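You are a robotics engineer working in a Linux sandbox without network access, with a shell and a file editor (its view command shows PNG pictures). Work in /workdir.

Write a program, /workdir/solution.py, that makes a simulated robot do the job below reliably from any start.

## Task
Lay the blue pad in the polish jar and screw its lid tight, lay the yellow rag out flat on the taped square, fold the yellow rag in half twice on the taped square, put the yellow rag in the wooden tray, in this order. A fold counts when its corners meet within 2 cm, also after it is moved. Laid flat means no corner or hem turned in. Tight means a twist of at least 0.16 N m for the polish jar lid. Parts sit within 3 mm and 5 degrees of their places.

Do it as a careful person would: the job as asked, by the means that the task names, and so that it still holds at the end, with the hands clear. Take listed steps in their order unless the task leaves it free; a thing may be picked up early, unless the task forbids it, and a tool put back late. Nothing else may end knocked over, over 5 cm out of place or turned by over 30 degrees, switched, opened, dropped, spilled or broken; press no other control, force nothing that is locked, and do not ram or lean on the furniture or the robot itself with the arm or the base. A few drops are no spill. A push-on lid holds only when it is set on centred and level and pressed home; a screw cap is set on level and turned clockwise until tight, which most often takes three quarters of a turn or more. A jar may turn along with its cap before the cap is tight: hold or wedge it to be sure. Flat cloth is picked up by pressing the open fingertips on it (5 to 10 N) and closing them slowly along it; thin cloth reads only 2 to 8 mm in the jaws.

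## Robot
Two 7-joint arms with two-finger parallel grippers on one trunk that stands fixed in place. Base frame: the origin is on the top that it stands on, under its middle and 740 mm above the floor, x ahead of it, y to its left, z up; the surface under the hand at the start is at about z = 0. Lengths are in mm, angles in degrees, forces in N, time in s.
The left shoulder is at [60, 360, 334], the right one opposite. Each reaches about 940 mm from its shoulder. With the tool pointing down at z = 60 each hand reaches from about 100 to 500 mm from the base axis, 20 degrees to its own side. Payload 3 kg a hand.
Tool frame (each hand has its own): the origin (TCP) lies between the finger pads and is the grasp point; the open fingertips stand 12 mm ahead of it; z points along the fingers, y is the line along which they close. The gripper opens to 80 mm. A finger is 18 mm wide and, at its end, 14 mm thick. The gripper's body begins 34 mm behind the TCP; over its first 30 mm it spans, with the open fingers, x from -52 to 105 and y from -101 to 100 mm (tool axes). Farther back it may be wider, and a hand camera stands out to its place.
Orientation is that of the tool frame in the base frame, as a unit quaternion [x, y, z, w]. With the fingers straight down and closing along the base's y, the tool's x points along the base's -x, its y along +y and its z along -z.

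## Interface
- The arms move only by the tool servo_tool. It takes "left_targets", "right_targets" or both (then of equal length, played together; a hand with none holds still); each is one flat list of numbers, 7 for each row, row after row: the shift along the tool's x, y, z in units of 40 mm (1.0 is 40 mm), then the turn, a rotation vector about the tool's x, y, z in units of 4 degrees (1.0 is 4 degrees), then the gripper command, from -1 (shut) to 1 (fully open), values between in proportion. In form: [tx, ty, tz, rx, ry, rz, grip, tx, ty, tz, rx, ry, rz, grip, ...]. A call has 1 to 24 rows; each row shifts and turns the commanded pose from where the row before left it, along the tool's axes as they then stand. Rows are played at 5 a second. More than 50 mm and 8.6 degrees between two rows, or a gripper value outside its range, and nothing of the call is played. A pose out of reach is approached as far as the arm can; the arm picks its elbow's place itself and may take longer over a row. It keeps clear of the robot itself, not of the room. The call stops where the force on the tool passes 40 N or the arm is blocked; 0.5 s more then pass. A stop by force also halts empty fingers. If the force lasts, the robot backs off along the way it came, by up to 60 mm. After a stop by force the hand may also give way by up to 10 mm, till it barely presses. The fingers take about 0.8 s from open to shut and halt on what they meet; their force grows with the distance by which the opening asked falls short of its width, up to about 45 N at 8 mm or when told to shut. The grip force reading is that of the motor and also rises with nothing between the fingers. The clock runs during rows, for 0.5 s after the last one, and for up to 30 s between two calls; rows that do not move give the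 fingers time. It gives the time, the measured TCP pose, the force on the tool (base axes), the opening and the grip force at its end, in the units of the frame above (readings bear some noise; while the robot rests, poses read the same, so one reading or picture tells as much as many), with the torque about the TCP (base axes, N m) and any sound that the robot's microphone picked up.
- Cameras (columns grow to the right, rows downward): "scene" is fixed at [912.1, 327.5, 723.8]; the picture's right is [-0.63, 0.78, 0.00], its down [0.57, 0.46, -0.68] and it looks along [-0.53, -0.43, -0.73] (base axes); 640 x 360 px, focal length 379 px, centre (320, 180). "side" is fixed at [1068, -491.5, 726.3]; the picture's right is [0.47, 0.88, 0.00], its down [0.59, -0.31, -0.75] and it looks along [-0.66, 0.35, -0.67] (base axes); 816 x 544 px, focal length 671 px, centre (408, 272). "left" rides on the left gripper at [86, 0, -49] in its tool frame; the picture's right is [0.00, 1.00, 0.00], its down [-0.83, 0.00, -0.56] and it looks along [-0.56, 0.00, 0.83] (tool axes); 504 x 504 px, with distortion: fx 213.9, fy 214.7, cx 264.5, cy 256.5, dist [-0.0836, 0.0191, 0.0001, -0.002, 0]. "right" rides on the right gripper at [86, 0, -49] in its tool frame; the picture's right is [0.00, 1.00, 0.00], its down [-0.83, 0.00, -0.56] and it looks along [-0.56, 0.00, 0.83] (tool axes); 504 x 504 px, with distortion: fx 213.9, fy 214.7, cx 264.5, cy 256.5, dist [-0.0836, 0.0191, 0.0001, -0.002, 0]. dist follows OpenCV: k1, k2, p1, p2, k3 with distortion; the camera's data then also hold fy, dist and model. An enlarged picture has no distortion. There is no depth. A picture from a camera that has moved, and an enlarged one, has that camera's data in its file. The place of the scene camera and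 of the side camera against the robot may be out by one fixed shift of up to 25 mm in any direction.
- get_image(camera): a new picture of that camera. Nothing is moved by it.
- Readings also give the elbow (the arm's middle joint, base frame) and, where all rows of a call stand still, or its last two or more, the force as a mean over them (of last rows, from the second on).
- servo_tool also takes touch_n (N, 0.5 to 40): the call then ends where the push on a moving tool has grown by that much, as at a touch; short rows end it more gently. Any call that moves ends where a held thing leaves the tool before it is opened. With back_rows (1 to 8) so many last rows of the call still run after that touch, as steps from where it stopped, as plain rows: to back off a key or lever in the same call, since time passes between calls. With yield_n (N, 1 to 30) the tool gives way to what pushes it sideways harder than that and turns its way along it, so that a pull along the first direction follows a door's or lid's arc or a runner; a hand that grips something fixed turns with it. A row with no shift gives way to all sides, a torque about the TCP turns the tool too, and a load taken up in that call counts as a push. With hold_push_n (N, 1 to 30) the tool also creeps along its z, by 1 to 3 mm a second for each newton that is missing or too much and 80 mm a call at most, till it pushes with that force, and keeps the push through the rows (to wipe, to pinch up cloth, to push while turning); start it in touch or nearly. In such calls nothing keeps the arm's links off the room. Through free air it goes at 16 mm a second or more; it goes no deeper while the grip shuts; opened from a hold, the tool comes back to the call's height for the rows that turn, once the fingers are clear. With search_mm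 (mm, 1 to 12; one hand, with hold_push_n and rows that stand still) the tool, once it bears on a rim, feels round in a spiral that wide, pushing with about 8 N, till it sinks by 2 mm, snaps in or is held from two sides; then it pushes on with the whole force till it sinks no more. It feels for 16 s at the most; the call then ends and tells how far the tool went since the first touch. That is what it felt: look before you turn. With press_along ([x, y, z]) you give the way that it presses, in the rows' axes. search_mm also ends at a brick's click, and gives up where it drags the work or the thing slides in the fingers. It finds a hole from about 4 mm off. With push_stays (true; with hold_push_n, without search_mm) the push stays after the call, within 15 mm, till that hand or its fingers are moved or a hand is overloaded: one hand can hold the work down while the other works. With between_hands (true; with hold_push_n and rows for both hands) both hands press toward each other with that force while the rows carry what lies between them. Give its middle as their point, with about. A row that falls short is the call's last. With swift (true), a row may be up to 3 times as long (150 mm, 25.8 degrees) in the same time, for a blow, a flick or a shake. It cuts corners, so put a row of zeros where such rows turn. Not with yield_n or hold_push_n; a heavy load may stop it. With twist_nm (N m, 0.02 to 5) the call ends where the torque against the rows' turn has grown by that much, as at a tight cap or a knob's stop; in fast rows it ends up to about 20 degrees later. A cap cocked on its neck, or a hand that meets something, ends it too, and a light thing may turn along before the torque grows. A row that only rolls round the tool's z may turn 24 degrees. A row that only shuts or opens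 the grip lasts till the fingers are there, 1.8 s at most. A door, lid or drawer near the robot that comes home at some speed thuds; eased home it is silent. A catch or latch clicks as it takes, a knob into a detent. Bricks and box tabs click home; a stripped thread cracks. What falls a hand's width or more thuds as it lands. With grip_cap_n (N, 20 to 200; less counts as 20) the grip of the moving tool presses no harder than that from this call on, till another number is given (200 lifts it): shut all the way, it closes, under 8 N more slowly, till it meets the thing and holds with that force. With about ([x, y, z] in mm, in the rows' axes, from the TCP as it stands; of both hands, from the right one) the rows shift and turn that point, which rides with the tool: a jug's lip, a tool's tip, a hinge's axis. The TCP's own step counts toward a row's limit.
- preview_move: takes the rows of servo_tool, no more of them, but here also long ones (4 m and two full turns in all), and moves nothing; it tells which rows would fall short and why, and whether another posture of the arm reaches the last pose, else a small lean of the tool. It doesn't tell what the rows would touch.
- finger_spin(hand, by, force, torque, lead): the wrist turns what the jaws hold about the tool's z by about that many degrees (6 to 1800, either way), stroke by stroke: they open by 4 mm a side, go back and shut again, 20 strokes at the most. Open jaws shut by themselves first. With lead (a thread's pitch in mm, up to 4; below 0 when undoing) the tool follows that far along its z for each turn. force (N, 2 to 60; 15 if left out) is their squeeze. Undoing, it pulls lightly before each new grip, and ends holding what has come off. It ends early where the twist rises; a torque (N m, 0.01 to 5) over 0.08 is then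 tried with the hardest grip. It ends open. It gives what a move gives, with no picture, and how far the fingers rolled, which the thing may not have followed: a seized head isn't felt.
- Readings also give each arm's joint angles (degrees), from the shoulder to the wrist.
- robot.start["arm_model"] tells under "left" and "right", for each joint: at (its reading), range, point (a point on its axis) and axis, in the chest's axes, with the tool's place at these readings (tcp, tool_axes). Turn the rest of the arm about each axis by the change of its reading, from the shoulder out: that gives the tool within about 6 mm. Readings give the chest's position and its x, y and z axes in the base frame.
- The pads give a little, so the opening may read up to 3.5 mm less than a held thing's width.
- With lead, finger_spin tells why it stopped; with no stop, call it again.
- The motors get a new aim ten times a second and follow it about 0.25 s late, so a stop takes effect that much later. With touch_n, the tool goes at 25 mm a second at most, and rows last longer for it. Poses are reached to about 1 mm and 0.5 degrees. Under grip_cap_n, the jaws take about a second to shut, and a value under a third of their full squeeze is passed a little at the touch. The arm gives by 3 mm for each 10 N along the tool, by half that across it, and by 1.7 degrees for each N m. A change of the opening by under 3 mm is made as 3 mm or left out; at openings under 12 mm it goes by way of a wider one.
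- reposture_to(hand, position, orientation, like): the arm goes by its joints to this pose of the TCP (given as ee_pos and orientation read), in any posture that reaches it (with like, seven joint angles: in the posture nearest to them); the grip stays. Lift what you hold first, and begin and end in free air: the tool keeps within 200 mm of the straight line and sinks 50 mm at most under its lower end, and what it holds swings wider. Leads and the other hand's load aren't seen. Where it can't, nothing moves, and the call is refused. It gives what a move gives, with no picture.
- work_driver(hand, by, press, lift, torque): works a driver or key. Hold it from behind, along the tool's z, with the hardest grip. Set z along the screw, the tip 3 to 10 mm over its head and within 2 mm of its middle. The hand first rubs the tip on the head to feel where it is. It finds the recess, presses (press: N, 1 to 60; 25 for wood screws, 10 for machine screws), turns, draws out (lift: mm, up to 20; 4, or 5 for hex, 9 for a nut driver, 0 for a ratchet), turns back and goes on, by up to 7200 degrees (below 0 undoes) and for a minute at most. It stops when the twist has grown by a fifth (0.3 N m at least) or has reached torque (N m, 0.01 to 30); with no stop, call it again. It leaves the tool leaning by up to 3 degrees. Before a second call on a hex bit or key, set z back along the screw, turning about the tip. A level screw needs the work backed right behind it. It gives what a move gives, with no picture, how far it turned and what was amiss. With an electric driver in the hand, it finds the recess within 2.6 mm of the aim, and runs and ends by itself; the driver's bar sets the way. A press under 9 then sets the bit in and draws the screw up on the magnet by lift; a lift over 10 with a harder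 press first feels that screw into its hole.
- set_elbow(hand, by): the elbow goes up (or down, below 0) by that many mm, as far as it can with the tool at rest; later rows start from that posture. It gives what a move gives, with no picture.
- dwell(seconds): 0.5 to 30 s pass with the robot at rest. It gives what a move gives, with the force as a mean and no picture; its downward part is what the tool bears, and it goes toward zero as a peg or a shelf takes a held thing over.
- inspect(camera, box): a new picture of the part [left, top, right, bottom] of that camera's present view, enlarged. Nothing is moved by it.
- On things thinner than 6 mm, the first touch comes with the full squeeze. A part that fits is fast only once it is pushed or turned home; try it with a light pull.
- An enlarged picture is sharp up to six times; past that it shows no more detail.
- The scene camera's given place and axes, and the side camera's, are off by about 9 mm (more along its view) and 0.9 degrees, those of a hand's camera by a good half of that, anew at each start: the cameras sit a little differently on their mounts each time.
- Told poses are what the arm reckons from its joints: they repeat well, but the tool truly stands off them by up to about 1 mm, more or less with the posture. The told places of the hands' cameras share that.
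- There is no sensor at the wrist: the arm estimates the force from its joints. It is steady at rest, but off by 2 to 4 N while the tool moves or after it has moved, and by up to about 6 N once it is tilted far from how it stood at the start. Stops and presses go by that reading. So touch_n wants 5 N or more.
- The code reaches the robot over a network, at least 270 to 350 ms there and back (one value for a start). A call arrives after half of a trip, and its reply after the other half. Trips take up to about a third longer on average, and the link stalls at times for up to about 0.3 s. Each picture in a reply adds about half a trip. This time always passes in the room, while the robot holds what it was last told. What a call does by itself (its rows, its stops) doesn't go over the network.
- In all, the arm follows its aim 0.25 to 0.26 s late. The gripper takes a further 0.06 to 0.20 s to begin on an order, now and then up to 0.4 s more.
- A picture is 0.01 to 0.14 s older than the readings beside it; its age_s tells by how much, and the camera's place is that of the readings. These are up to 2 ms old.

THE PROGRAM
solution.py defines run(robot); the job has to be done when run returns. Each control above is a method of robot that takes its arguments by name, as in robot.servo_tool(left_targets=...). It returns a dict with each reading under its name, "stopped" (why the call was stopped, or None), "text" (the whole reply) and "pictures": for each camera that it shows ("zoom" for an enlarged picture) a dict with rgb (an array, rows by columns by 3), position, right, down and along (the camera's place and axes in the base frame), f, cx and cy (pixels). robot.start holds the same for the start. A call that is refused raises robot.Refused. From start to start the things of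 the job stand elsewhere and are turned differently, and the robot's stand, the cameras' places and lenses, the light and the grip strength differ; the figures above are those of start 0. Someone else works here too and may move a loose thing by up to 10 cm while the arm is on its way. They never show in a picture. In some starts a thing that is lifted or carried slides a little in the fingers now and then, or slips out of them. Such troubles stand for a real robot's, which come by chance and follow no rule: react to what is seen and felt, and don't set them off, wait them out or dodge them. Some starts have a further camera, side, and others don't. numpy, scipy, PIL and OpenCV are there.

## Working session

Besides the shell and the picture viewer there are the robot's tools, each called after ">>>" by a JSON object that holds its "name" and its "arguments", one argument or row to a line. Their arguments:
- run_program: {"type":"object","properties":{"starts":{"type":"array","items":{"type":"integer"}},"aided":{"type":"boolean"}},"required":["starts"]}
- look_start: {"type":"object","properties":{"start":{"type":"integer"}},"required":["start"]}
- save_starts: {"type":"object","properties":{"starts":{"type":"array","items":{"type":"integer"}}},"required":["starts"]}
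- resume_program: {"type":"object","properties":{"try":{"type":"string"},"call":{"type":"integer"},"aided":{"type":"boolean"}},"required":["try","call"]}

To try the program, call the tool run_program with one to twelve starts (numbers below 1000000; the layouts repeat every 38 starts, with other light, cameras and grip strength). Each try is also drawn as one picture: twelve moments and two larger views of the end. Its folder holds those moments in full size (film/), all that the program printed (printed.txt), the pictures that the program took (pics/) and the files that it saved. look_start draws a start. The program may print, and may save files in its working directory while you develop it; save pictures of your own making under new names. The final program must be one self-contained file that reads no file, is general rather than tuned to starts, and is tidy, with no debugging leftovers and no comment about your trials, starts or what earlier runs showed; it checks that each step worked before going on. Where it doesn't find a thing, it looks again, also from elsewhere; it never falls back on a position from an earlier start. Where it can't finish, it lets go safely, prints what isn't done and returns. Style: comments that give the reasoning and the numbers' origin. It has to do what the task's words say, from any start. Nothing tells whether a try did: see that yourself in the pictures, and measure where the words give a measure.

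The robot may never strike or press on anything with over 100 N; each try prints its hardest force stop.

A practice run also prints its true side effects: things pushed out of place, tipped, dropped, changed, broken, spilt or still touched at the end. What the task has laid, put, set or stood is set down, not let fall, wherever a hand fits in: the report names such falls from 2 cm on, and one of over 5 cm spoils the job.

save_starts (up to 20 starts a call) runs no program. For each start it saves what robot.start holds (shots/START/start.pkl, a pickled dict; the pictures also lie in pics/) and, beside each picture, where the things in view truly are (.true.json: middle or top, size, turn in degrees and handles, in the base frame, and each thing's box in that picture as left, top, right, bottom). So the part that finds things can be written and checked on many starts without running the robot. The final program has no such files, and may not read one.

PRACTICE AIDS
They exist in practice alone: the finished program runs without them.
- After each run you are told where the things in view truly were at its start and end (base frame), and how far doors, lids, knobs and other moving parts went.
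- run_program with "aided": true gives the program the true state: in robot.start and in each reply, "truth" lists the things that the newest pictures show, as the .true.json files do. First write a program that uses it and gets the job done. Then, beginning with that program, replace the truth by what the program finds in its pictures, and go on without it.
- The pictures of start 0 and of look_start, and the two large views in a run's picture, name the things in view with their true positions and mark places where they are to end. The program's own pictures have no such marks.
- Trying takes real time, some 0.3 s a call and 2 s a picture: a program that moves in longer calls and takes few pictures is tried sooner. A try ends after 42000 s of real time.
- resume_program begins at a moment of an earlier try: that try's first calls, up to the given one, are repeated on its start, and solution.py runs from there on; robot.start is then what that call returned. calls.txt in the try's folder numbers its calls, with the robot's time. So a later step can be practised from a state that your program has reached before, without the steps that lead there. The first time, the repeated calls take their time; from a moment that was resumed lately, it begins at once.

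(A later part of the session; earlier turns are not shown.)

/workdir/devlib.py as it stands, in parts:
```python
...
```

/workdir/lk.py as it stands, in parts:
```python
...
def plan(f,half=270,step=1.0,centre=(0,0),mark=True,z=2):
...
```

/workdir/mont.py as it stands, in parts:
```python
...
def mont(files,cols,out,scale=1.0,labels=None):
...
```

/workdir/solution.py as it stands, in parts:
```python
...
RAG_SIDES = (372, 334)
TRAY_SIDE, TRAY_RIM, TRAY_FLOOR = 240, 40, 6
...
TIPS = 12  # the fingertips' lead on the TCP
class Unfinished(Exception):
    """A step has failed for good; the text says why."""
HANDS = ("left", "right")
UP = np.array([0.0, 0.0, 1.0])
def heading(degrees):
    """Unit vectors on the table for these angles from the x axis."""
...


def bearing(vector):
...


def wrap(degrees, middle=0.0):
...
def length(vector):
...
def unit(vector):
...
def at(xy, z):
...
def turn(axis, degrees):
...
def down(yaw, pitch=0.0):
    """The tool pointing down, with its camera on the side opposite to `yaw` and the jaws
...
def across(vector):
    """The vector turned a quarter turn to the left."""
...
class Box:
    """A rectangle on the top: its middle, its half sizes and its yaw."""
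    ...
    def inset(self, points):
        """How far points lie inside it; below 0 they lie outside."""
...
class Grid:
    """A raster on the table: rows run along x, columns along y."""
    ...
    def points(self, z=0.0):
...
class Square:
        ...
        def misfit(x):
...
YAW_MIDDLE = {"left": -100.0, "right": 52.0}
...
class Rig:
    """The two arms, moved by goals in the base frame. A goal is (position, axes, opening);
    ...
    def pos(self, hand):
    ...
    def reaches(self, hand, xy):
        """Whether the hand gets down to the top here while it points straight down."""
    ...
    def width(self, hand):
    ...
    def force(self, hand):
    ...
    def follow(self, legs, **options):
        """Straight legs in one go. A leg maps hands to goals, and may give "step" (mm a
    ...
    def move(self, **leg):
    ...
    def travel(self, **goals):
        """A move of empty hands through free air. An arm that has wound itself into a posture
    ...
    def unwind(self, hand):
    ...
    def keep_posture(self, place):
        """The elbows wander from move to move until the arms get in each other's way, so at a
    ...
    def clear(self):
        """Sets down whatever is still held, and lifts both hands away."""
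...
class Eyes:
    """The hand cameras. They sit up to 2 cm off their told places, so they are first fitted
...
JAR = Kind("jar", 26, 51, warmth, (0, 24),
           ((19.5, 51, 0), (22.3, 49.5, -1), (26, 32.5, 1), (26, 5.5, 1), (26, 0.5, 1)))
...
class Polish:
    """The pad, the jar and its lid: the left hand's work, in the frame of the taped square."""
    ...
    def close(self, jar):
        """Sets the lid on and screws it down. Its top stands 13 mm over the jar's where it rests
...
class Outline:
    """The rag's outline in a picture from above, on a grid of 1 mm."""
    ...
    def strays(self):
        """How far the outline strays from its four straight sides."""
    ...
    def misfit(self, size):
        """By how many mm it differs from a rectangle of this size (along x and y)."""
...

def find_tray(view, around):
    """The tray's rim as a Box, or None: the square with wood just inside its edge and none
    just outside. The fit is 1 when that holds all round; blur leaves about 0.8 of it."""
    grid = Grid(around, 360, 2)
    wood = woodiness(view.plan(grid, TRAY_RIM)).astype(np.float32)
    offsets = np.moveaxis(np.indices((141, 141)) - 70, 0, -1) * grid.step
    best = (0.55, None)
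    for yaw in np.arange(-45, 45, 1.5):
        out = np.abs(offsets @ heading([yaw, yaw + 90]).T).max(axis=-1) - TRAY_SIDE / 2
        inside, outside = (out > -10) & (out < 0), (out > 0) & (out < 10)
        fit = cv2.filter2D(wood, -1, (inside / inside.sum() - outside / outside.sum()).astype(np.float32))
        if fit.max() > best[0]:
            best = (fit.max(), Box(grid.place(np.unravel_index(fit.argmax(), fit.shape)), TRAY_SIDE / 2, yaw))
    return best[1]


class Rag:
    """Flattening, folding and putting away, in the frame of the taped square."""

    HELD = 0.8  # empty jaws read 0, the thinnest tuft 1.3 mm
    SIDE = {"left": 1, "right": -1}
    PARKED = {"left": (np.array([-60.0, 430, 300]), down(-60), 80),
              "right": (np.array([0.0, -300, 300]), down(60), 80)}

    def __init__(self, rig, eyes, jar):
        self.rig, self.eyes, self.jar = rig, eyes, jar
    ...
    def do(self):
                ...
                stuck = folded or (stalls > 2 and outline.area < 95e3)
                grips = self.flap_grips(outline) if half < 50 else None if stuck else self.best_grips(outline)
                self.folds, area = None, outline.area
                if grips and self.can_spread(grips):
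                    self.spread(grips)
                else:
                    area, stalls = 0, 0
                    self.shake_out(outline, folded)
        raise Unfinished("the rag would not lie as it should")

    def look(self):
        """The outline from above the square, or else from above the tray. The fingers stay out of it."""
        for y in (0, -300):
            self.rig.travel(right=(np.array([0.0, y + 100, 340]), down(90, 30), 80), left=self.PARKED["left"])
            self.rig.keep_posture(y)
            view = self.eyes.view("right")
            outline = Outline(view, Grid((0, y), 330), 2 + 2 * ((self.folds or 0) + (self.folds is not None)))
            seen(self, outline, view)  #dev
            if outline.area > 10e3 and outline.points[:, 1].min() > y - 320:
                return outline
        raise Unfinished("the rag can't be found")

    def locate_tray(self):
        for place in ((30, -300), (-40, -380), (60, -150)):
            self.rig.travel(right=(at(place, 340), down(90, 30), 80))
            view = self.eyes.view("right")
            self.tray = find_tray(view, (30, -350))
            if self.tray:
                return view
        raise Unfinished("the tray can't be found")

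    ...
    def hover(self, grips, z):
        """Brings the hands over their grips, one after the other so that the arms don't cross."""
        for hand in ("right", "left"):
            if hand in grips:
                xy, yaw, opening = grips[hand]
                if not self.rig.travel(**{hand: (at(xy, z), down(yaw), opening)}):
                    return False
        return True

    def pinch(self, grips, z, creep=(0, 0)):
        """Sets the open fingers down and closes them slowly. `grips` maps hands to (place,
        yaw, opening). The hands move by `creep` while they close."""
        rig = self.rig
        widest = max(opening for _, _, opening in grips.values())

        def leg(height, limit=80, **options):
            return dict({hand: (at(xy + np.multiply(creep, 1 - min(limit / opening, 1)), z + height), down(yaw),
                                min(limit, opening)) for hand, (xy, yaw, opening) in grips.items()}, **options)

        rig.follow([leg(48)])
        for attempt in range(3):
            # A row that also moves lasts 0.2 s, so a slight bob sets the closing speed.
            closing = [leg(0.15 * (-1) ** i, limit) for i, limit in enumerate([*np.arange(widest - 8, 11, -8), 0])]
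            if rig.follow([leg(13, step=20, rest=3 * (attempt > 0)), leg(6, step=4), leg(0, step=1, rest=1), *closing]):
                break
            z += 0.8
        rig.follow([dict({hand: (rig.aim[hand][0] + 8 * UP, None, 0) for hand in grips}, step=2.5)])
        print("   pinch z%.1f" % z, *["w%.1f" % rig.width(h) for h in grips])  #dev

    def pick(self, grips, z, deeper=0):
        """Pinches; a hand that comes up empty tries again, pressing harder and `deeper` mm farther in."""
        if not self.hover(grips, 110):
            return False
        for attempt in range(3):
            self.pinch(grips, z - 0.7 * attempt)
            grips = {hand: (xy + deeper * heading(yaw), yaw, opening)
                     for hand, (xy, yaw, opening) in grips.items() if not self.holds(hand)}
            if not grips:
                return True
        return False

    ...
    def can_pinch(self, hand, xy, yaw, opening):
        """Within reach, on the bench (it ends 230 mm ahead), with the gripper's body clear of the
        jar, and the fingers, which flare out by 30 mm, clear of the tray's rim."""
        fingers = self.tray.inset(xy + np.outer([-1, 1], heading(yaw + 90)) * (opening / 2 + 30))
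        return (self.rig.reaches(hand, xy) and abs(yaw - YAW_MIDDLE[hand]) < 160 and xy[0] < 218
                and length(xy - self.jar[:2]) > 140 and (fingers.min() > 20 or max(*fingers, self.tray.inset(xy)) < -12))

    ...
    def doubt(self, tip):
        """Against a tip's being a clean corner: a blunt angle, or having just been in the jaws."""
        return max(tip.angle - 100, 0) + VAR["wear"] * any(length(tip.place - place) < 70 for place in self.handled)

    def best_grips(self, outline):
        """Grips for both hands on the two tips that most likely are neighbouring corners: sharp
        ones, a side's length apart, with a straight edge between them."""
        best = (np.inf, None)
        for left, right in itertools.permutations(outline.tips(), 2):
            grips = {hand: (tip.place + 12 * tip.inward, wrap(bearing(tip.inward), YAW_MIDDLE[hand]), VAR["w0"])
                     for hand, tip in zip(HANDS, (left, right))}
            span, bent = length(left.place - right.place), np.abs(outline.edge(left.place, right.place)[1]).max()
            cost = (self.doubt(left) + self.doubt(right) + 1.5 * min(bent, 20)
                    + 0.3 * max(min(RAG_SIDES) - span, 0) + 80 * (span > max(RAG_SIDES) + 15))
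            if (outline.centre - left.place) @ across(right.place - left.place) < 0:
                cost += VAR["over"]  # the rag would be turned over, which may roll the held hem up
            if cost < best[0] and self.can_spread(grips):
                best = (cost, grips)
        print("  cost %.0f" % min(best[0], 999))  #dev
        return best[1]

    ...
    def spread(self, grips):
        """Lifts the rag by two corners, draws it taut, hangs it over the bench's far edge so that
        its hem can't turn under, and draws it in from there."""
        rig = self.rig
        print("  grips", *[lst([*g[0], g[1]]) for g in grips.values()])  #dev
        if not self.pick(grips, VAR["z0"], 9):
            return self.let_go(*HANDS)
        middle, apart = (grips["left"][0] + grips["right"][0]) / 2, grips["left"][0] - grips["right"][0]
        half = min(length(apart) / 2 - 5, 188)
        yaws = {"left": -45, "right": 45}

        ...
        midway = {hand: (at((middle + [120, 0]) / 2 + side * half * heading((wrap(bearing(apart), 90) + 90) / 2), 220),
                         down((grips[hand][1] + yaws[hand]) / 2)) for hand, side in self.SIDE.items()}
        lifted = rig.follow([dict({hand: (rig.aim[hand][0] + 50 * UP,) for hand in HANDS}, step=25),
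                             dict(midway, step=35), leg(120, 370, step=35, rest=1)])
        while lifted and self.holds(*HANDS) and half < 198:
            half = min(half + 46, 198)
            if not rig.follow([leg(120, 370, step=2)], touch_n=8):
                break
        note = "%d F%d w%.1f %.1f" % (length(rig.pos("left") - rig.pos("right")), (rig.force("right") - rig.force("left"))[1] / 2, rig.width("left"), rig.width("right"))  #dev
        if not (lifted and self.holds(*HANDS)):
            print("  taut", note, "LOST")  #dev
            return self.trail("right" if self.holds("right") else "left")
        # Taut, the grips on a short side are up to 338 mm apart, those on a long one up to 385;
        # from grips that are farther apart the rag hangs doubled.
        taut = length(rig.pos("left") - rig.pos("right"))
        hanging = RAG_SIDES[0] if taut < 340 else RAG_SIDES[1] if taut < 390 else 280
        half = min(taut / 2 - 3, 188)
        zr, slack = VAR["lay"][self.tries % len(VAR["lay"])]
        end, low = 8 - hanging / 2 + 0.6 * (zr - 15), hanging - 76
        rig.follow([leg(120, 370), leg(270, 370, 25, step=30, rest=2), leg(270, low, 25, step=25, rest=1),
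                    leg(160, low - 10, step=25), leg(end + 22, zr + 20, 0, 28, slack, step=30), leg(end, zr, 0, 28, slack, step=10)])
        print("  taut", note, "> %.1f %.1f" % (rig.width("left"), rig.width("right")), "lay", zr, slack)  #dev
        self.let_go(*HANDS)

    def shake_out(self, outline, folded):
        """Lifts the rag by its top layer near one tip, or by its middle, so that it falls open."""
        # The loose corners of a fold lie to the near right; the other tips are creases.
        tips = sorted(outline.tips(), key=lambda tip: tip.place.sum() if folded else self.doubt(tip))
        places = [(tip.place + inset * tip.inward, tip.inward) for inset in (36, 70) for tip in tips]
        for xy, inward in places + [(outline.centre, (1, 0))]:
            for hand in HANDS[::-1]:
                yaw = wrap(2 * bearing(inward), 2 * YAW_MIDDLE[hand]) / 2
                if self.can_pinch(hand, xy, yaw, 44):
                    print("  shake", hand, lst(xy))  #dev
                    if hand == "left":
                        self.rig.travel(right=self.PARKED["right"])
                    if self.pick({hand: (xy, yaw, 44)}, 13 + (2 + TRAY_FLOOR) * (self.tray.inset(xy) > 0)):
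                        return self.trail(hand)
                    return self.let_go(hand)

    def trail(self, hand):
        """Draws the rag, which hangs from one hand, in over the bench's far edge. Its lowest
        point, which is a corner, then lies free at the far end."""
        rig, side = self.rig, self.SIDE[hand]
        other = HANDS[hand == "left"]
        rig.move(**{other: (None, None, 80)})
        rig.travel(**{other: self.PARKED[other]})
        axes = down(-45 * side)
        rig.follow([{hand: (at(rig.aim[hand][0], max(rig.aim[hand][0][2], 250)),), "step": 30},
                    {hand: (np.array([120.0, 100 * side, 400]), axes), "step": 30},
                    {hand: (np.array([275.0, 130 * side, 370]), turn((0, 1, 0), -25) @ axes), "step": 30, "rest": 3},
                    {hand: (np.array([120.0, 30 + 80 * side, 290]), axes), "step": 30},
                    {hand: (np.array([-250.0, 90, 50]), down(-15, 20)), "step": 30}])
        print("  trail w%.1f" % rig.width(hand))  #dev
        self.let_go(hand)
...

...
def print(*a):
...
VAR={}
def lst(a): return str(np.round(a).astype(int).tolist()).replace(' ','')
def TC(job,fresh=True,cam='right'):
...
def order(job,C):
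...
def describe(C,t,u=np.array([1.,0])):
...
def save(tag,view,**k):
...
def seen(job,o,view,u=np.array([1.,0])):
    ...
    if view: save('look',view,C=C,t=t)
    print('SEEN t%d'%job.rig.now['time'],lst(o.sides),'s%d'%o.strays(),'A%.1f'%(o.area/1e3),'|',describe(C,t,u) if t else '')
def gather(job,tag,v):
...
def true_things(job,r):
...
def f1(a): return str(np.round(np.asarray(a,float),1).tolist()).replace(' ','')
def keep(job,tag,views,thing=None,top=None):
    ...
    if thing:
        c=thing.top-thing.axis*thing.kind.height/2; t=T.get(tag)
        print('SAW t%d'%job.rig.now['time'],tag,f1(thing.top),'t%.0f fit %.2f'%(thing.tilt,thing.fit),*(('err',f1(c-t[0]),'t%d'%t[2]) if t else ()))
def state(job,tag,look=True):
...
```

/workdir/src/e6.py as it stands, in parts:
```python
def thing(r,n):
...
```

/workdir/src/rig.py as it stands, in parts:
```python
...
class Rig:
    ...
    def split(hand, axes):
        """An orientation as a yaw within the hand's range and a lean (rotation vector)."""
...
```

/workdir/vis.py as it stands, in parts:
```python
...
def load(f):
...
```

```bash
cd /workdir; cp -r src old/src41; cat > src/rag.py <<'E'
class Rag:
    """Flattening, folding and putting away, in the frame of the taped square."""

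    HELD = 0.8  # empty jaws read 0, a thin tuft a little over 1 mm
    PINCH_Z = TIPS + 0.8  # the tips then press a single layer with the 5 to 10 N that it takes
    SIDE = {"left": 1, "right": -1}
    # Out of the other hand's way and out of the picture of the square.
    PARKED = {"left": (np.array([-60.0, 430, 300]), down(-60), 80),
              "right": (np.array([0.0, -300, 300]), down(60), 80)}

    def __init__(self, rig, eyes, jar):
        self.rig, self.eyes, self.jar = rig, eyes, jar
        self.tray = None
        self.size = np.array(RAG_SIDES)  # along x and y, when it last lay flat
        self.folds = 0  # folds begun since then
        self.area, self.stalls = 0, 0  # its area before the last spreading; spreadings that gained nothing
        self.smooth = False  # whether that spreading began from an open rag and went without a hitch
        self.sense = -0.5  # which way it turned the rag: 1 when it took the left side, -1 the right one
        self.handled = []  # where the jaws last let go of the rag, or failed to get it

    def do(self):
        """Looks at the rag and does what it needs next. So each step is checked by the look that
        follows it, and a rag that was badly folded, moved or dropped is spread anew."""
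        for hand in HANDS:
            self.rig.unwind(hand)
        self.locate_tray()
        steps = []
        for _ in range(45):
            outline = self.look()
            if self.rig.now["time"] > VAR["tmax"]: return  #dev
            step = self.next_step(outline)
            if steps[-3:] == [step] * 3:  # this step can't cope with the way the rag lies
                step = self.open_up
            steps.append(step)
            print("  STEP", step.__name__, "stalls", self.stalls, "smooth", int(self.smooth), "ext %d" % np.abs(outline.corners).max())  #dev
            if step(outline):
                return
        raise Unfinished("the rag would not lie as it should")

    def next_step(self, outline):
        """A flat rag matches its size but for the waves in its hem, and lies within the tape's outer
        edge (204 mm). A corner that stands up hardly shows from above, hence the call for a smooth
        spreading. The halves of a fold may differ by a good third of the 20 mm that are allowed,
        since the second fold adds to it; four layers take 3 mm more round their crease."""
        size = np.array(min(RAG_SIDES, RAG_SIDES[::-1], key=outline.misfit))
        leeway = min(self.stalls, 5)
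        if (outline.misfit(size) < 7 + leeway and np.abs(outline.corners).max() < 204 + 2 * leeway
                and (self.smooth or leeway > 2)):
            self.size = size
            return self.fold_first
        if self.folds and outline.misfit(self.size / [1, 2]) < 7.5:
            return self.fold_second
        if self.folds == 2 and outline.misfit(self.size / 2 + 3) < 10:
            return self.put_away
        return self.open_up

    def look(self):
        """The outline from above the square, or else from above the tray. The hand leans, so that
        its camera looks straight down and the fingers stay out of the picture."""
        for y in (0, -300):
            self.rig.travel(right=(np.array([0.0, y + 100, 340]), down(90, 30), 80), left=self.PARKED["left"])
            self.rig.keep_posture(y)
            view = self.eyes.view("right")
            outline = Outline(view, Grid((0, y), 330), 2 + 2 * self.folds)
            seen(self, outline, view)  #dev
            if outline.area > 10e3 and outline.points[:, 1].min() > y - 320:
                return outline
        raise Unfinished("the rag can't be found")

    def locate_tray(self):
        """Looks for the tray to the right of the square, and returns the picture that shows it."""
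        for place in ((30, -300), (-40, -380), (60, -150)):
            self.rig.travel(right=(at(place, 340), down(90, 30), 80))
            view = self.eyes.view("right")
            self.tray = find_tray(view, (30, -350))
            if self.tray:
                return view
        raise Unfinished("the tray can't be found")

    def holds(self, *hands):
        return all(self.rig.width(hand) > self.HELD for hand in hands)

    def hover(self, grips, z):
        """Brings the hands over their grips, one after the other so that the arms don't cross."""
        for hand in ("right", "left"):
            if hand in grips:
                xy, yaw, opening = grips[hand]
                if not self.rig.travel(**{hand: (at(xy, z), down(yaw), opening)}):
                    return False
        return True

    def pinch(self, grips, z, creep=(0, 0)):
        """Sets the open fingers down and closes them slowly. `grips` maps hands to (place,
        yaw, opening). The hands move by `creep` while they close."""
        rig = self.rig
        widest = max(opening for _, _, opening in grips.values())

        def leg(height, limit=80, **options):
            return dict({hand: (at(xy + np.multiply(creep, 1 - min(limit / opening, 1)), z + height), down(yaw),
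                                min(limit, opening)) for hand, (xy, yaw, opening) in grips.items()}, **options)

        rig.follow([leg(48)])
        for attempt in range(3):
            # A row that also moves lasts 0.2 s, so a slight bob sets the closing speed: 40 mm a second.
            closing = [leg(0.15 * (-1) ** i, limit) for i, limit in enumerate([*np.arange(widest - 8, 11, -8), 0])]
            if rig.follow([leg(13, step=20, rest=3 * (attempt > 0)), leg(6, step=4), leg(0, step=1, rest=1), *closing]):
                break
            z += 0.8  # stopped by force: the cloth lies thicker here
        rig.follow([dict({hand: (rig.aim[hand][0] + 8 * UP, None, 0) for hand in grips}, step=2.5)])
        print("   pinch z%.1f" % z, *["w%.1f" % rig.width(h) for h in grips])  #dev

    def pick(self, grips, z=PINCH_Z, deeper=0):
        """Pinches; a hand that comes up empty tries again, pressing harder and `deeper` mm farther in."""
        if not self.hover(grips, 110):
            return False
        for attempt in range(3):
            self.pinch(grips, z - 0.7 * attempt)
            grips = {hand: (xy + deeper * heading(yaw), yaw, opening)
                     for hand, (xy, yaw, opening) in grips.items() if not self.holds(hand)}
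            if not grips:
                return True
            self.smooth = False
        return False

    def let_go(self, *hands):
        """Opens the jaws low over the top, and lifts the hands away."""
        rig = self.rig
        low = {hand: at(rig.aim[hand][0], min(rig.aim[hand][0][2], 60)) for hand in hands}
        self.handled = [place[:2] for place in low.values()]
        rig.follow([dict({hand: (low[hand],) for hand in hands}, step=25),
                    dict({hand: (None, None, 60) for hand in hands}, rest=2),
                    {hand: (low[hand] + 90 * UP,) for hand in hands}])

    def can_pinch(self, hand, xy, yaw, opening):
        """Within reach, on the bench (it ends 230 mm ahead), with the gripper's body clear of the
        jar, and the fingers, which flare out by 30 mm, clear of the tray's rim."""
        fingers = self.tray.inset(xy + np.outer([-1, 1], heading(yaw + 90)) * (opening / 2 + 30))
        return (self.rig.reaches(hand, xy) and abs(yaw - YAW_MIDDLE[hand]) < 160 and xy[0] < 218
                and length(xy - self.jar[:2]) > 140
                and (fingers.min() > 20 or max(*fingers, self.tray.inset(xy)) < -12))

    def can_spread(self, grips):
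        """The grippers, 200 mm wide, work side by side, or the left one before or behind the right one."""
        apart = grips["left"][0] - grips["right"][0]
        return (length(apart) > 190 and apart[1] > (-50 if abs(apart[0]) > 250 else 140)
                and all(self.can_pinch(hand, *grip) and self.tray.inset(grip[0]) < 0 for hand, grip in grips.items()))

    def doubt(self, tip):
        """Against a tip's being a clean corner: a blunt angle, or having just been in the jaws."""
        return max(tip.angle - 100, 0) + 14 * any(length(tip.place - place) < 70 for place in self.handled)

    def best_grips(self, outline):
        """Grips for both hands on the two tips that most likely are neighbouring corners: sharp
        ones, a side's length apart, with a straight edge between them. Also tells whether spreading
        from them turns the rag over. Costs count in degrees of bluntness."""
        best = (np.inf, None, False)
        for left, right in itertools.permutations(outline.tips(), 2):
            grips = {hand: (tip.place + 12 * tip.inward, wrap(bearing(tip.inward), YAW_MIDDLE[hand]), 58)
                     for hand, tip in zip(HANDS, (left, right))}
            apart, bent = left.place - right.place, np.abs(outline.edge(left.place, right.place)[1]).max()
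            over = (outline.centre - left.place) @ across(apart) > 0
            cost = (self.doubt(left) + self.doubt(right) + 1.5 * min(bent, 20)
                    + 0.3 * max(min(RAG_SIDES) - length(apart), 0) + 80 * (length(apart) > max(RAG_SIDES) + 15))
            # Turning an open rag over rolls the held hem up. Turning it on the same way round
            # lets each hem hang in its turn, which uncurls it.
            cost += 60 * over - 5 * self.sense * unit(apart)[0] if outline.area > 95e3 else 8 * over
            if cost < best[0] and self.can_spread(grips):
                best = (cost, grips, over)
        print("  cost %.0f" % min(best[0], 999))  #dev
        return best[1:]

    def open_up(self, outline):
        """One step toward a flat rag, which covers 124000 mm2. Grips on its tips would hold the
        layers of a fold together, and so they do wherever spreading keeps gaining nothing."""
        self.stalls += outline.area < self.area + 5e3
        folded = self.folds > 0 and outline.area < 75e3
        stuck = folded or self.stalls > (2 if outline.area < 95e3 else 4 if outline.area < 112e3 else 8)
        grips, over = (None, False) if stuck else self.best_grips(outline)
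        self.folds, self.area, self.smooth = 0, outline.area, outline.area > 112e3 and not over
        if not grips:
            self.area, self.stalls, self.smooth = 0, 0, False
            self.shake_out(outline, folded)
        elif not self.spread(grips):
            self.smooth = False

    def spread(self, grips):
        """Lifts the rag by two corners, draws it taut, hangs it over the bench's far edge so that
        its hem can't turn under, and draws it in from there."""
        rig = self.rig
        print("  grips", *[lst([*g[0], g[1]]) for g in grips.values()])  #dev
        if not self.pick(grips, deeper=9):
            return self.let_go(*HANDS)
        middle, apart = (grips["left"][0] + grips["right"][0]) / 2, grips["left"][0] - grips["right"][0]
        self.sense = unit(apart)[0]
        half = min(length(apart) / 2 - 12, 188)  # slack, or the lift pulls a corner out of the jaws
        yaws = {"left": -45, "right": 45}  # along the diagonals of the corners

        def leg(x, z, lean=0, pitch=0, slack=0, **options):
            return dict({hand: (np.array([x, side * (half - slack), z]),
                                turn((0, 1, 0), -lean) @ down(yaws[hand], pitch))
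                         for hand, side in self.SIDE.items()}, **options)

        # The hands swing round each other at an even distance until they stand side by side.
        midway = {hand: (at((middle + [120, 0]) / 2 + side * half * heading(wrap(bearing(apart), 90) / 2 + 45), 220),
                         down((grips[hand][1] + yaws[hand]) / 2)) for hand, side in self.SIDE.items()}
        lifted = rig.follow([dict({hand: (rig.aim[hand][0] + 50 * UP,) for hand in HANDS}, step=25),
                             dict(midway, step=35), leg(120, 370, step=35, rest=1)])
        if lifted and self.holds(*HANDS):
            half = 198
            rig.follow([leg(120, 370, step=VAR["st"])], touch_n=VAR["tn"])
        note = "%d F%d w%.1f %.1f" % (length(rig.pos("left") - rig.pos("right")), (rig.force("right") - rig.force("left"))[1] / 2, rig.width("left"), rig.width("right"))  #dev
        if not (lifted and self.holds(*HANDS)):
            print("  taut", note, "LOST")  #dev
            return self.trail("right" if self.holds("right") else "left")
        # Taut, the grips on a short side are up to 340 mm apart and those on a long one up to 390;
        # from grips that are farther apart the rag hangs doubled.
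        taut = length(rig.pos("left") - rig.pos("right"))
        hanging = RAG_SIDES[0] if taut < 340 else RAG_SIDES[1] if taut < 390 else 280
        half = min(taut / 2 - 3, 188)
        # The hands lean outward to reach past the edge. They end tipped back, high enough for the
        # corners to unroll from the jaws, and with slack, as a taut hem would snap back and flip them.
        end, low = 30 - hanging / 2, hanging - 76
        rig.follow([leg(120, 370), leg(270, 370, 25, step=30, rest=2), leg(270, low, 25, step=25, rest=1),
                    leg(160, low - 10, step=25), leg(end + 22, 78, 0, 28, 6, step=30), leg(end, 58, 0, 28, 6, step=10)])
        print("  taut", note, "> %.1f %.1f" % (rig.width("left"), rig.width("right")))  #dev
        self.let_go(*HANDS)
        return True

    def shake_out(self, outline, folded):
        """Lifts the rag by its top layer near one tip, or by its middle, so that it falls open."""
        # The loose corners of a fold lie to the near right; the other tips are creases.
        tips = sorted(outline.tips(), key=lambda tip: tip.place.sum() if folded else self.doubt(tip))
        places = [(tip.place + inset * tip.inward, tip.inward) for inset in (36, 70) for tip in tips]
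        for xy, inward in places + [(outline.centre, (1, 0))]:
            for hand in HANDS[::-1]:
                yaw = wrap(2 * bearing(inward), 2 * YAW_MIDDLE[hand]) / 2  # the jaws work either way round
                if self.can_pinch(hand, xy, yaw, 44):
                    print("  shake", hand, lst(xy))  #dev
                    if hand == "left":
                        self.rig.travel(right=self.PARKED["right"])
                    if self.pick({hand: (xy, yaw, 44)}, TIPS + 1 + (TRAY_FLOOR + 2) * (self.tray.inset(xy) > 0)):
                        return self.trail(hand)
                    return self.let_go(hand)

    def trail(self, hand):
        """Draws the rag, which hangs from one hand, in over the bench's far edge. Its lowest
        point, which is a corner, then lies free at the far end."""
        rig, side = self.rig, self.SIDE[hand]
        other = HANDS[hand == "left"]
        rig.move(**{other: (None, None, 80)})
        rig.travel(**{other: self.PARKED[other]})
        axes = down(-45 * side)
        rig.follow([{hand: (at(rig.aim[hand][0], max(rig.aim[hand][0][2], 250)),), "step": 30},
                    {hand: (np.array([120.0, 100 * side, 400]), axes), "step": 30},
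                    {hand: (np.array([275.0, 130 * side, 370]), turn((0, 1, 0), -25) @ axes), "step": 30, "rest": 3},
                    {hand: (np.array([120.0, 30 + 80 * side, 290]), axes), "step": 30},
                    {hand: (np.array([-250.0, 90, 50]), down(-15, 20)), "step": 30}])
        print("  trail w%.1f" % rig.width(hand))  #dev
        self.let_go(hand)
        self.handled = []

    def fold_first(self, outline):
        """Lifts the rag by the middles of its near and far sides. Its halves then hang together,
        corner on corner, and are laid down as one. The upper half needs 4 mm less than the lower
        one, whose hem drags, so the grips lie 2 mm to its side."""
        rig = self.rig
        self.folds, self.area, self.stalls, self.smooth = 1, 0, 0, False
        grips = {hand: (xy - [0, VAR["sh"]], bearing(inward), 52)
                 for hand, (xy, inward) in zip(HANDS, (outline.middle(1, 14), outline.middle(3, 14)))}
        if not self.pick(grips):
            return self.let_go(*HANDS)
        print("  w1", grips["left"][2])  #dev
        half, hang = length(grips["left"][0] - grips["right"][0]) / 2, self.size[1] / 2 + 2

        def leg(y, z, **options):
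            return dict(left=(np.array([-half, y, z]), down(0)), right=(np.array([half, y, z]), down(180)), **options)

        rig.follow([dict({hand: (at(xy, hang + 32),) for hand, (xy, _, _) in grips.items()}, step=25),
                    leg(0, hang + 32, step=25), leg(-92, hang + 20, step=30, rest=3)])
        # A swing to the right makes both hems land pointing that way, so that neither turns under;
        # the hands then sink to the left, and the hems stay near y = -108.
        end = hang - 108
        rig.follow([leg(-180, hang + 12, step=48), leg(-145, hang - 21, step=49), leg(-100, hang - 40, step=49),
                    leg(end - 25, 30, step=25), leg(end, 22, step=12)])
        rig.follow([dict({hand: (None, None, 36) for hand in HANDS}, rest=1), leg(end, 70, step=18), leg(end, 130)])

    def fold_second(self, outline):
        """The same across the first fold, by the middles of its crease and of its hems. A pinch on
        the hems would get only the upper layer. So the left hand pinches the crease and pulls, which
        raises a ridge of both layers right across, and the right hand closes on that ridge."""
        rig = self.rig
        self.folds = 2
        crease, _ = outline.middle(0, 9)
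        hem, way = outline.middle(2, 21)
        yaw = bearing(way)
        if not (rig.travel(right=(at(hem - way * 60, 130), down(yaw), 44),
                           left=(at(crease + way * 60, 130), down(yaw + 180), 56))
                and rig.move(right=(at(hem, 85),), left=(at(crease, 110),))
                and self.pick({"left": (crease, yaw + 180, 56)})):
            return self.let_go(*HANDS)

        def pull(by, z, opening=None, **options):
            return dict(left=(at(crease + way * by, 44),), right=(at(hem + way * (by + 2), z), None, opening),
                        **options)

        # The right fingers straddle the ridge and ride along with the cloth while it grows.
        rig.follow([pull(0, 85, step=8), pull(8, 85, step=8, rest=3), pull(8, 25, step=15),
                    pull(34, 25, step=6, rest=3)])
        if self.holds("left"):
            rig.follow([pull(36, 25, 32), pull(38, 25, 20), pull(40, 25, 0), dict(rest=3)])
        print("  G w%.1f %.1f" % (rig.width("left"), rig.width("right")))  #dev
        if not self.holds(*HANDS):
            return self.let_go(*HANDS)
        crease, hem = crease + way * 40, hem + way * 40
        half, hang = length(crease - hem) / 2, self.size[0] / 2 - 21  # the tufts take up 21 mm of each half

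        def leg(x, z, roll=0, **options):
            # The right hand's grip lies 12 mm farther down the ridge than the left one's.
            lean, deeper = turn((0, 1, 0), roll), np.array([12, 0, 0] if roll else [0, 0, 12])
            return dict(left=(np.array([x, 30 + half, z]), lean @ down(-90)),
                        right=(np.array([x, 30 - half, z]) - deeper, lean @ down(90)), **options)

        rig.follow([dict(left=(at(crease, 55),), right=(at(hem, 43),), step=10, rest=1),
                    dict(left=(at(crease, hang + 35),), right=(at(hem, hang + 23),), step=25),
                    leg(-47, hang + 50, step=25, rest=3)])
        # The hands lean at the end, since four layers let go upright would stay standing.
        rig.follow([leg(-135, hang + 28, step=48), leg(-100, hang - 5, step=49), leg(-55, hang - 26, step=49),
                    leg(hang - 103, 40.5, 30, step=25), leg(hang - 75, 32.5, 30, step=12)])
        rig.follow([dict({hand: (None, None, 30) for hand in HANDS}, rest=1), leg(hang - 40, 62.5, 30, step=15),
                    leg(hang - 40, 130, 30)])

    def put_away(self, outline):
        """Takes the folded rag by the middle of its last crease and draws it into the tray, crease
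        first, so that the loose corners trail. True if it lies there inside the rim, still folded."""
        rig = self.rig
        self.locate_tray()
        tray, yaw = self.tray.middle, self.tray.yaw
        way = heading(yaw - 90)
        # One finger stands still on the rag, 30 mm in; the other comes from outside and scoops up
        # all four layers, which read over 4 mm in the jaws.
        edge, inward = outline.middle(3)
        grip = (edge + inward * 7, bearing(inward) - 90, 46)
        if not self.hover({"right": grip}, 90):
            return False
        self.pinch({"right": grip}, TIPS + 2.3, inward * 21)
        start = rig.aim["right"][0][:2]
        rig.move(right=(at(start, 30),), step=6)
        print("  scoop w%.1f" % rig.width("right"))  #dev
        if rig.width("right") < 3.3:
            return self.let_go("right")

        def leg(by, z, opening=None, **options):
            return dict(right=(at(tray + way * by, z), down(yaw), opening), **options)

        # A curve over the bench lines the rag up with the tray; the hand turns as the rag trails it.
        curve = np.array([start, start + heading(-60) * 100, tray - way * 280, tray - way * 150])
        tail, legs = start + inward * 130, []
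        for s in np.linspace(0, 1, 17)[1:]:
            xy = np.array([(1 - s) ** 3, 3 * s * (1 - s) ** 2, 3 * s * s * (1 - s), s ** 3]) @ curve
            tail = xy - unit(xy - tail) * 130
            legs.append(dict(right=(at(xy, 30 + 50 * max(0, 2 * s - 1)), down(bearing(xy - tail) + 90))))
        rig.follow(legs)
        # The hand stays high while the corners slip off the rim, or the upper ones would flip over.
        # It ends with the crease 10 mm short of the far wall.
        rig.follow([leg(-72, 102, step=18), leg(self.size[0] / 2 - 164, 107, step=24), leg(77, 44, step=24),
                    leg(89, 32, step=8)])
        rig.follow([leg(86, 32, 22, rest=1), leg(95, 72, step=12)])
        view = self.locate_tray()
        outline = Outline(view, Grid(self.tray.middle, 260), TRAY_FLOOR + 6)
        seen(self, outline, view, way)  #dev
        print("  TRAY inset %d misfit %.1f" % (self.tray.inset(outline.points).min(), outline.misfit(self.size[::-1] / 2 + 3)))  #dev
        if VAR.get("cycle"): return False  #dev
        return self.tray.inset(outline.points).min() > 0 and outline.misfit(self.size[::-1] / 2 + 3) < 10


E
cat > src/main.py <<'E'
def run(robot):
    rig = Rig(robot)
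    undone = ["the pad in the jar and its lid tight", "the rag laid flat, folded twice and put in the tray"]
    try:
        eyes = Eyes(rig)
        rig.travel(right=Rag.PARKED["right"])
        polish = Polish(rig, eyes)
        polish.do()
        print("JAR DONE t%d" % rig.now["time"])  #dev
        undone.pop(0)
        Rag(rig, eyes, polish.places[JAR][0]).do()
        print("RAG DONE t%d" % rig.now["time"])  #dev
    except Exception as why:  # whatever went wrong, the hands must still let go and clear the work
        print(__import__("traceback").format_exc())  #dev
        print("Not done: %s. Reason: %s" % ("; ".join(undone), why))
    rig.clear()
E
cat > src/head.py <<'E'
"""Lays the pad in the polish jar and screws its lid tight; then lays the rag flat on the taped
square, folds it twice and puts it in the tray. Lengths are in mm, angles in degrees.

Everything is found with the two hand cameras, which are first fitted on the tape. Both parts of
the job are loops of looking and then doing what is needed next, so a slip, a miss or a thing
that was moved is made good by the same steps.
"""
import itertools
import re
from collections import namedtuple

import cv2
import numpy as np
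from scipy import ndimage
from scipy.optimize import least_squares
from scipy.spatial.transform import Rotation as Rot

E
cat > src/dev4.py <<'E'
VAR.update(tmax=1500,st=3.3,tn=7,sh=2)
def state(job,tag,look=True,_s=state): _s(job,tag,False)
def seen(job,o,view,u=np.array([1.,0])):
    C,t=TC(job,False); C=order(job,C)
    save('look',view,C=C,t=t,centre=o.grid.place(np.array(o.grid.shape)/2))
    print('SEEN t%d'%job.rig.now['time'],lst(o.sides),'s%d'%o.strays(),'A%.1f'%(o.area/1e3),'|',describe(C,t,u) if t else '')
def keep(job,tag,views,thing=None,top=None):
    if thing:
        t=true_things(job,job.eyes.reply).get(tag); c=thing.top-thing.axis*thing.kind.height/2
        print('SAW t%d'%job.rig.now['time'],tag,f1(thing.top),'t%.0f fit %.2f'%(thing.tilt,thing.fit),*(('err',f1(c-t[0]),'t%d'%t[2]) if t else ()))
_run=run
def mock_run(robot):
    g=Rig(robot); e=Eyes(g)
    r=Rag(g,e,at((0,300),63)); r.tray=Box((30,-350),120,5); globals()['find_tray']=lambda *a:Box((30,-350),120,5)
    o=r.look(); r.open_up(o); r.shake_out(o,True); r.fold_first(o); r.fold_second(o); w=g.width; g.width=lambda h:5; r.put_away(o); VAR['tmax']=500
    r.do(); g.clear(); print('END')
def run(robot):
    if 'mock' in os.getcwd(): return mock_run(robot)
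    setup(); print('VAR',*['%s=%s'%x for x in VAR.items()])
    _run(robot)
E
cat > src/m33.py <<'E'
def setup(): pass
E
cat > b.sh <<'E'
#!/bin/bash
# b.sh part... : dev build with the common parts
cd /workdir; F=""; for n in head const geo view tape rig eyes round polish ragsee rag dev dev2 dev3 main dev4 "$@"; do F="$F src/$n.py"; done; cat $F > solution.py; python mock.py ${M:-0}; tail -${T:-3} /tmp/mock_start${M:-0}/log.txt | cut -c1-170
E
T=30 ./b.sh m33; grep -n "Q\b" /dev/null; grep -h -A1 '| Q' runs/038*/log.txt runs/039*/log.txt | grep -E 'z\[7' | cut -c1-110 | head -20
```

```text
mock ok 188 calls 504 s
SEEN t332 [332,364,332,364] s1 A121.7 | H far[0,-5] near[0,-5] top 62
  STEP open_up stalls 0 smooth 1 ext 182
  cost 11
  grips [157,173,-136] [-158,174,-45]
   pinch z12.8 w5.0 w5.0
  taut 396 F0 w5.0 5.0 > 5.0 5.0
SEEN t368 [332,364,332,364] s1 A121.7 | H far[0,-5] near[0,-5] top 62
  STEP open_up stalls 1 smooth 1 ext 182
  cost 11
  grips [157,173,-136] [-158,174,-45]
   pinch z12.8 w5.0 w5.0
  taut 396 F0 w5.0 5.0 > 5.0 5.0
SEEN t404 [332,364,332,364] s1 A121.7 | H far[0,-5] near[0,-5] top 62
  STEP fold_first stalls 2 smooth 1 ext 182
   pinch z12.8 w5.0 w5.0
  w1 52
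SEEN t431 [332,363,330,363] s1 A120.8 | H far[0,-5] near[0,-5] top 62
  STEP open_up stalls 0 smooth 0 ext 182
  cost 13
  grips [156,173,-136] [-157,172,-41]
   pinch z12.8 w5.0 w5.0
  taut 396 F0 w5.0 5.0 > 5.0 5.0
SEEN t467 [332,364,332,364] s1 A121.7 | H far[0,-5] near[0,-5] top 62
  STEP open_up stalls 0 smooth 1 ext 182
  cost 10
  grips [158,174,-135] [-158,174,-45]
   pinch z12.8 w5.0 w5.0
  taut 396 F0 w5.0 5.0 > 5.0 5.0
SEEN t503 [332,364,332,364] s1 A121.7 | H far[0,-5] near[0,-5] top 62
END
SEEN t225 [173,193,169,192] s2 A33.3 | Q u[7,0,1,1] v[-3,0,-3,-5] max 8 z[7,7,11,13] top 24
SEEN t230 [166,68,171,57] s7 A11.3 | Q u[-3,0,-3,-5] v[-7,0,-1,-1] max 8 z[7,7,11,13] top 24
SEEN t233 [174,197,170,200] s1 A34.5 | Q u[-3,0,-3,-5] v[-7,0,-1,-1] max 8 z[7,7,11,13] top 24
SEEN t230 [173,196,168,192] s3 A33.5 | Q u[2,0,-4,-2] v[-5,0,-6,-8] max 10 z[7,8,10,14] top 24
SEEN t235 [169,51,173,27] s6 A7.5 | Q u[-5,0,-6,-8] v[-2,0,4,3] max 10 z[7,8,10,14] top 24
SEEN t239 [174,195,170,202] s4 A34.6 | Q u[-5,0,-6,-8] v[-2,0,4,3] max 10 z[7,8,10,14] top 24
SEEN t222 [170,195,168,187] s9 A32.3 | Q u[2,0,-3,74] v[-6,0,-7,-12] max 77 z[7,8,9,18] top 47
SEEN t228 [163,61,168,32] s5 A8.5 | Q u[-6,0,-7,-16] v[-2,0,3,-73] max 77 z[7,8,9,18] top 47
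SEEN t232 [172,200,169,191] s13 A33.4 | Q u[-6,0,-7,-16] v[-2,0,3,-73] max 77 z[7,8,9,18] top 47
SEEN t521 [175,190,169,192] s13 A32.6 | Q u[0,0,11,72] v[-5,0,-5,-13] max 74 z[7,9,8,21] top 42
SEEN t526 [161,65,170,57] s18 A10.4 | Q u[-5,0,-5,-13] v[0,0,-11,-72] max 74 z[7,9,8,21] top 42
SEEN t530 [177,197,167,195] s8 A33.6 | Q u[-5,0,-5,-13] v[0,0,-11,-72] max 74 z[7,9,8,21] top 42
SEEN t392 [174,191,166,192] s4 A32.9 | Q u[1,0,-3,1] v[-4,0,-9,-5] max 10 z[7,8,13,14] top 24
SEEN t397 [162,58,174,27] s5 A7.8 | Q u[-4,0,-8,-5] v[0,0,4,0] max 10 z[7,8,13,14] top 24
SEEN t400 [175,194,166,197] s6 A33.7 | Q u[-4,0,-8,-5] v[0,0,4,0] max 10 z[7,8,13,14] top 24
SEEN t344 [189,174,190,170] s4 A33.0 | Q u[3,0,-2,-3] v[-6,0,-5,-1] max 13 z[7,11,13,19] top 23
SEEN t351 [185,41,188,16] s4 A6.2 | Q u[-6,0,-5,-1] v[-2,0,3,3] max 13 z[7,11,13,19] top 23
SEEN t354 [190,174,191,176] s3 A33.7 | Q u[-6,0,-5,-1] v[-2,0,3,3] max 13 z[7,11,13,19] top 23
SEEN t446 [177,191,171,195] s5 A33.5 | Q u[11,0,0,1] v[3,0,5,7] max 11 z[7,7,9,12] top 24
SEEN t421 [201,178,177,169] s14 A32.4 | Q u[18,0,-1,15] v[21,0,-4,-26] max 47 z[7,7,8,8] top 34
```

```bash
cd /workdir; ls runs/*/look*tray*.pkl runs/*/look*_[a-km-z]*.pkl 2>/dev/null | sort -u | wc -l; cat > t_close.py <<'E'
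import sys,glob,pickle,numpy as np,cv2
from lk import *
F=[];L=[]
for f in sorted(set(glob.glob('runs/03[6-9]*/look*_[a-km-z]*.pkl')+glob.glob('runs/040*/look*_[a-km-z]*.pkl'))):
    D=pickle.load(open(f,'rb'))
    if D.get('C') is None: continue
    C=D['C']; m=max(np.linalg.norm(a-b) for a in C for b in C)
    F.append(plan(f,125,.75,(0,0),True,12)); L.append('%s %s %d'%(f[5:8],f.split('start')[1].split('/')[0],m))
print(len(F)); mont(F[:20],5,'/tmp/a.png',1.0,L[:20])
E
python t_close.py
```

```text
18
18
```

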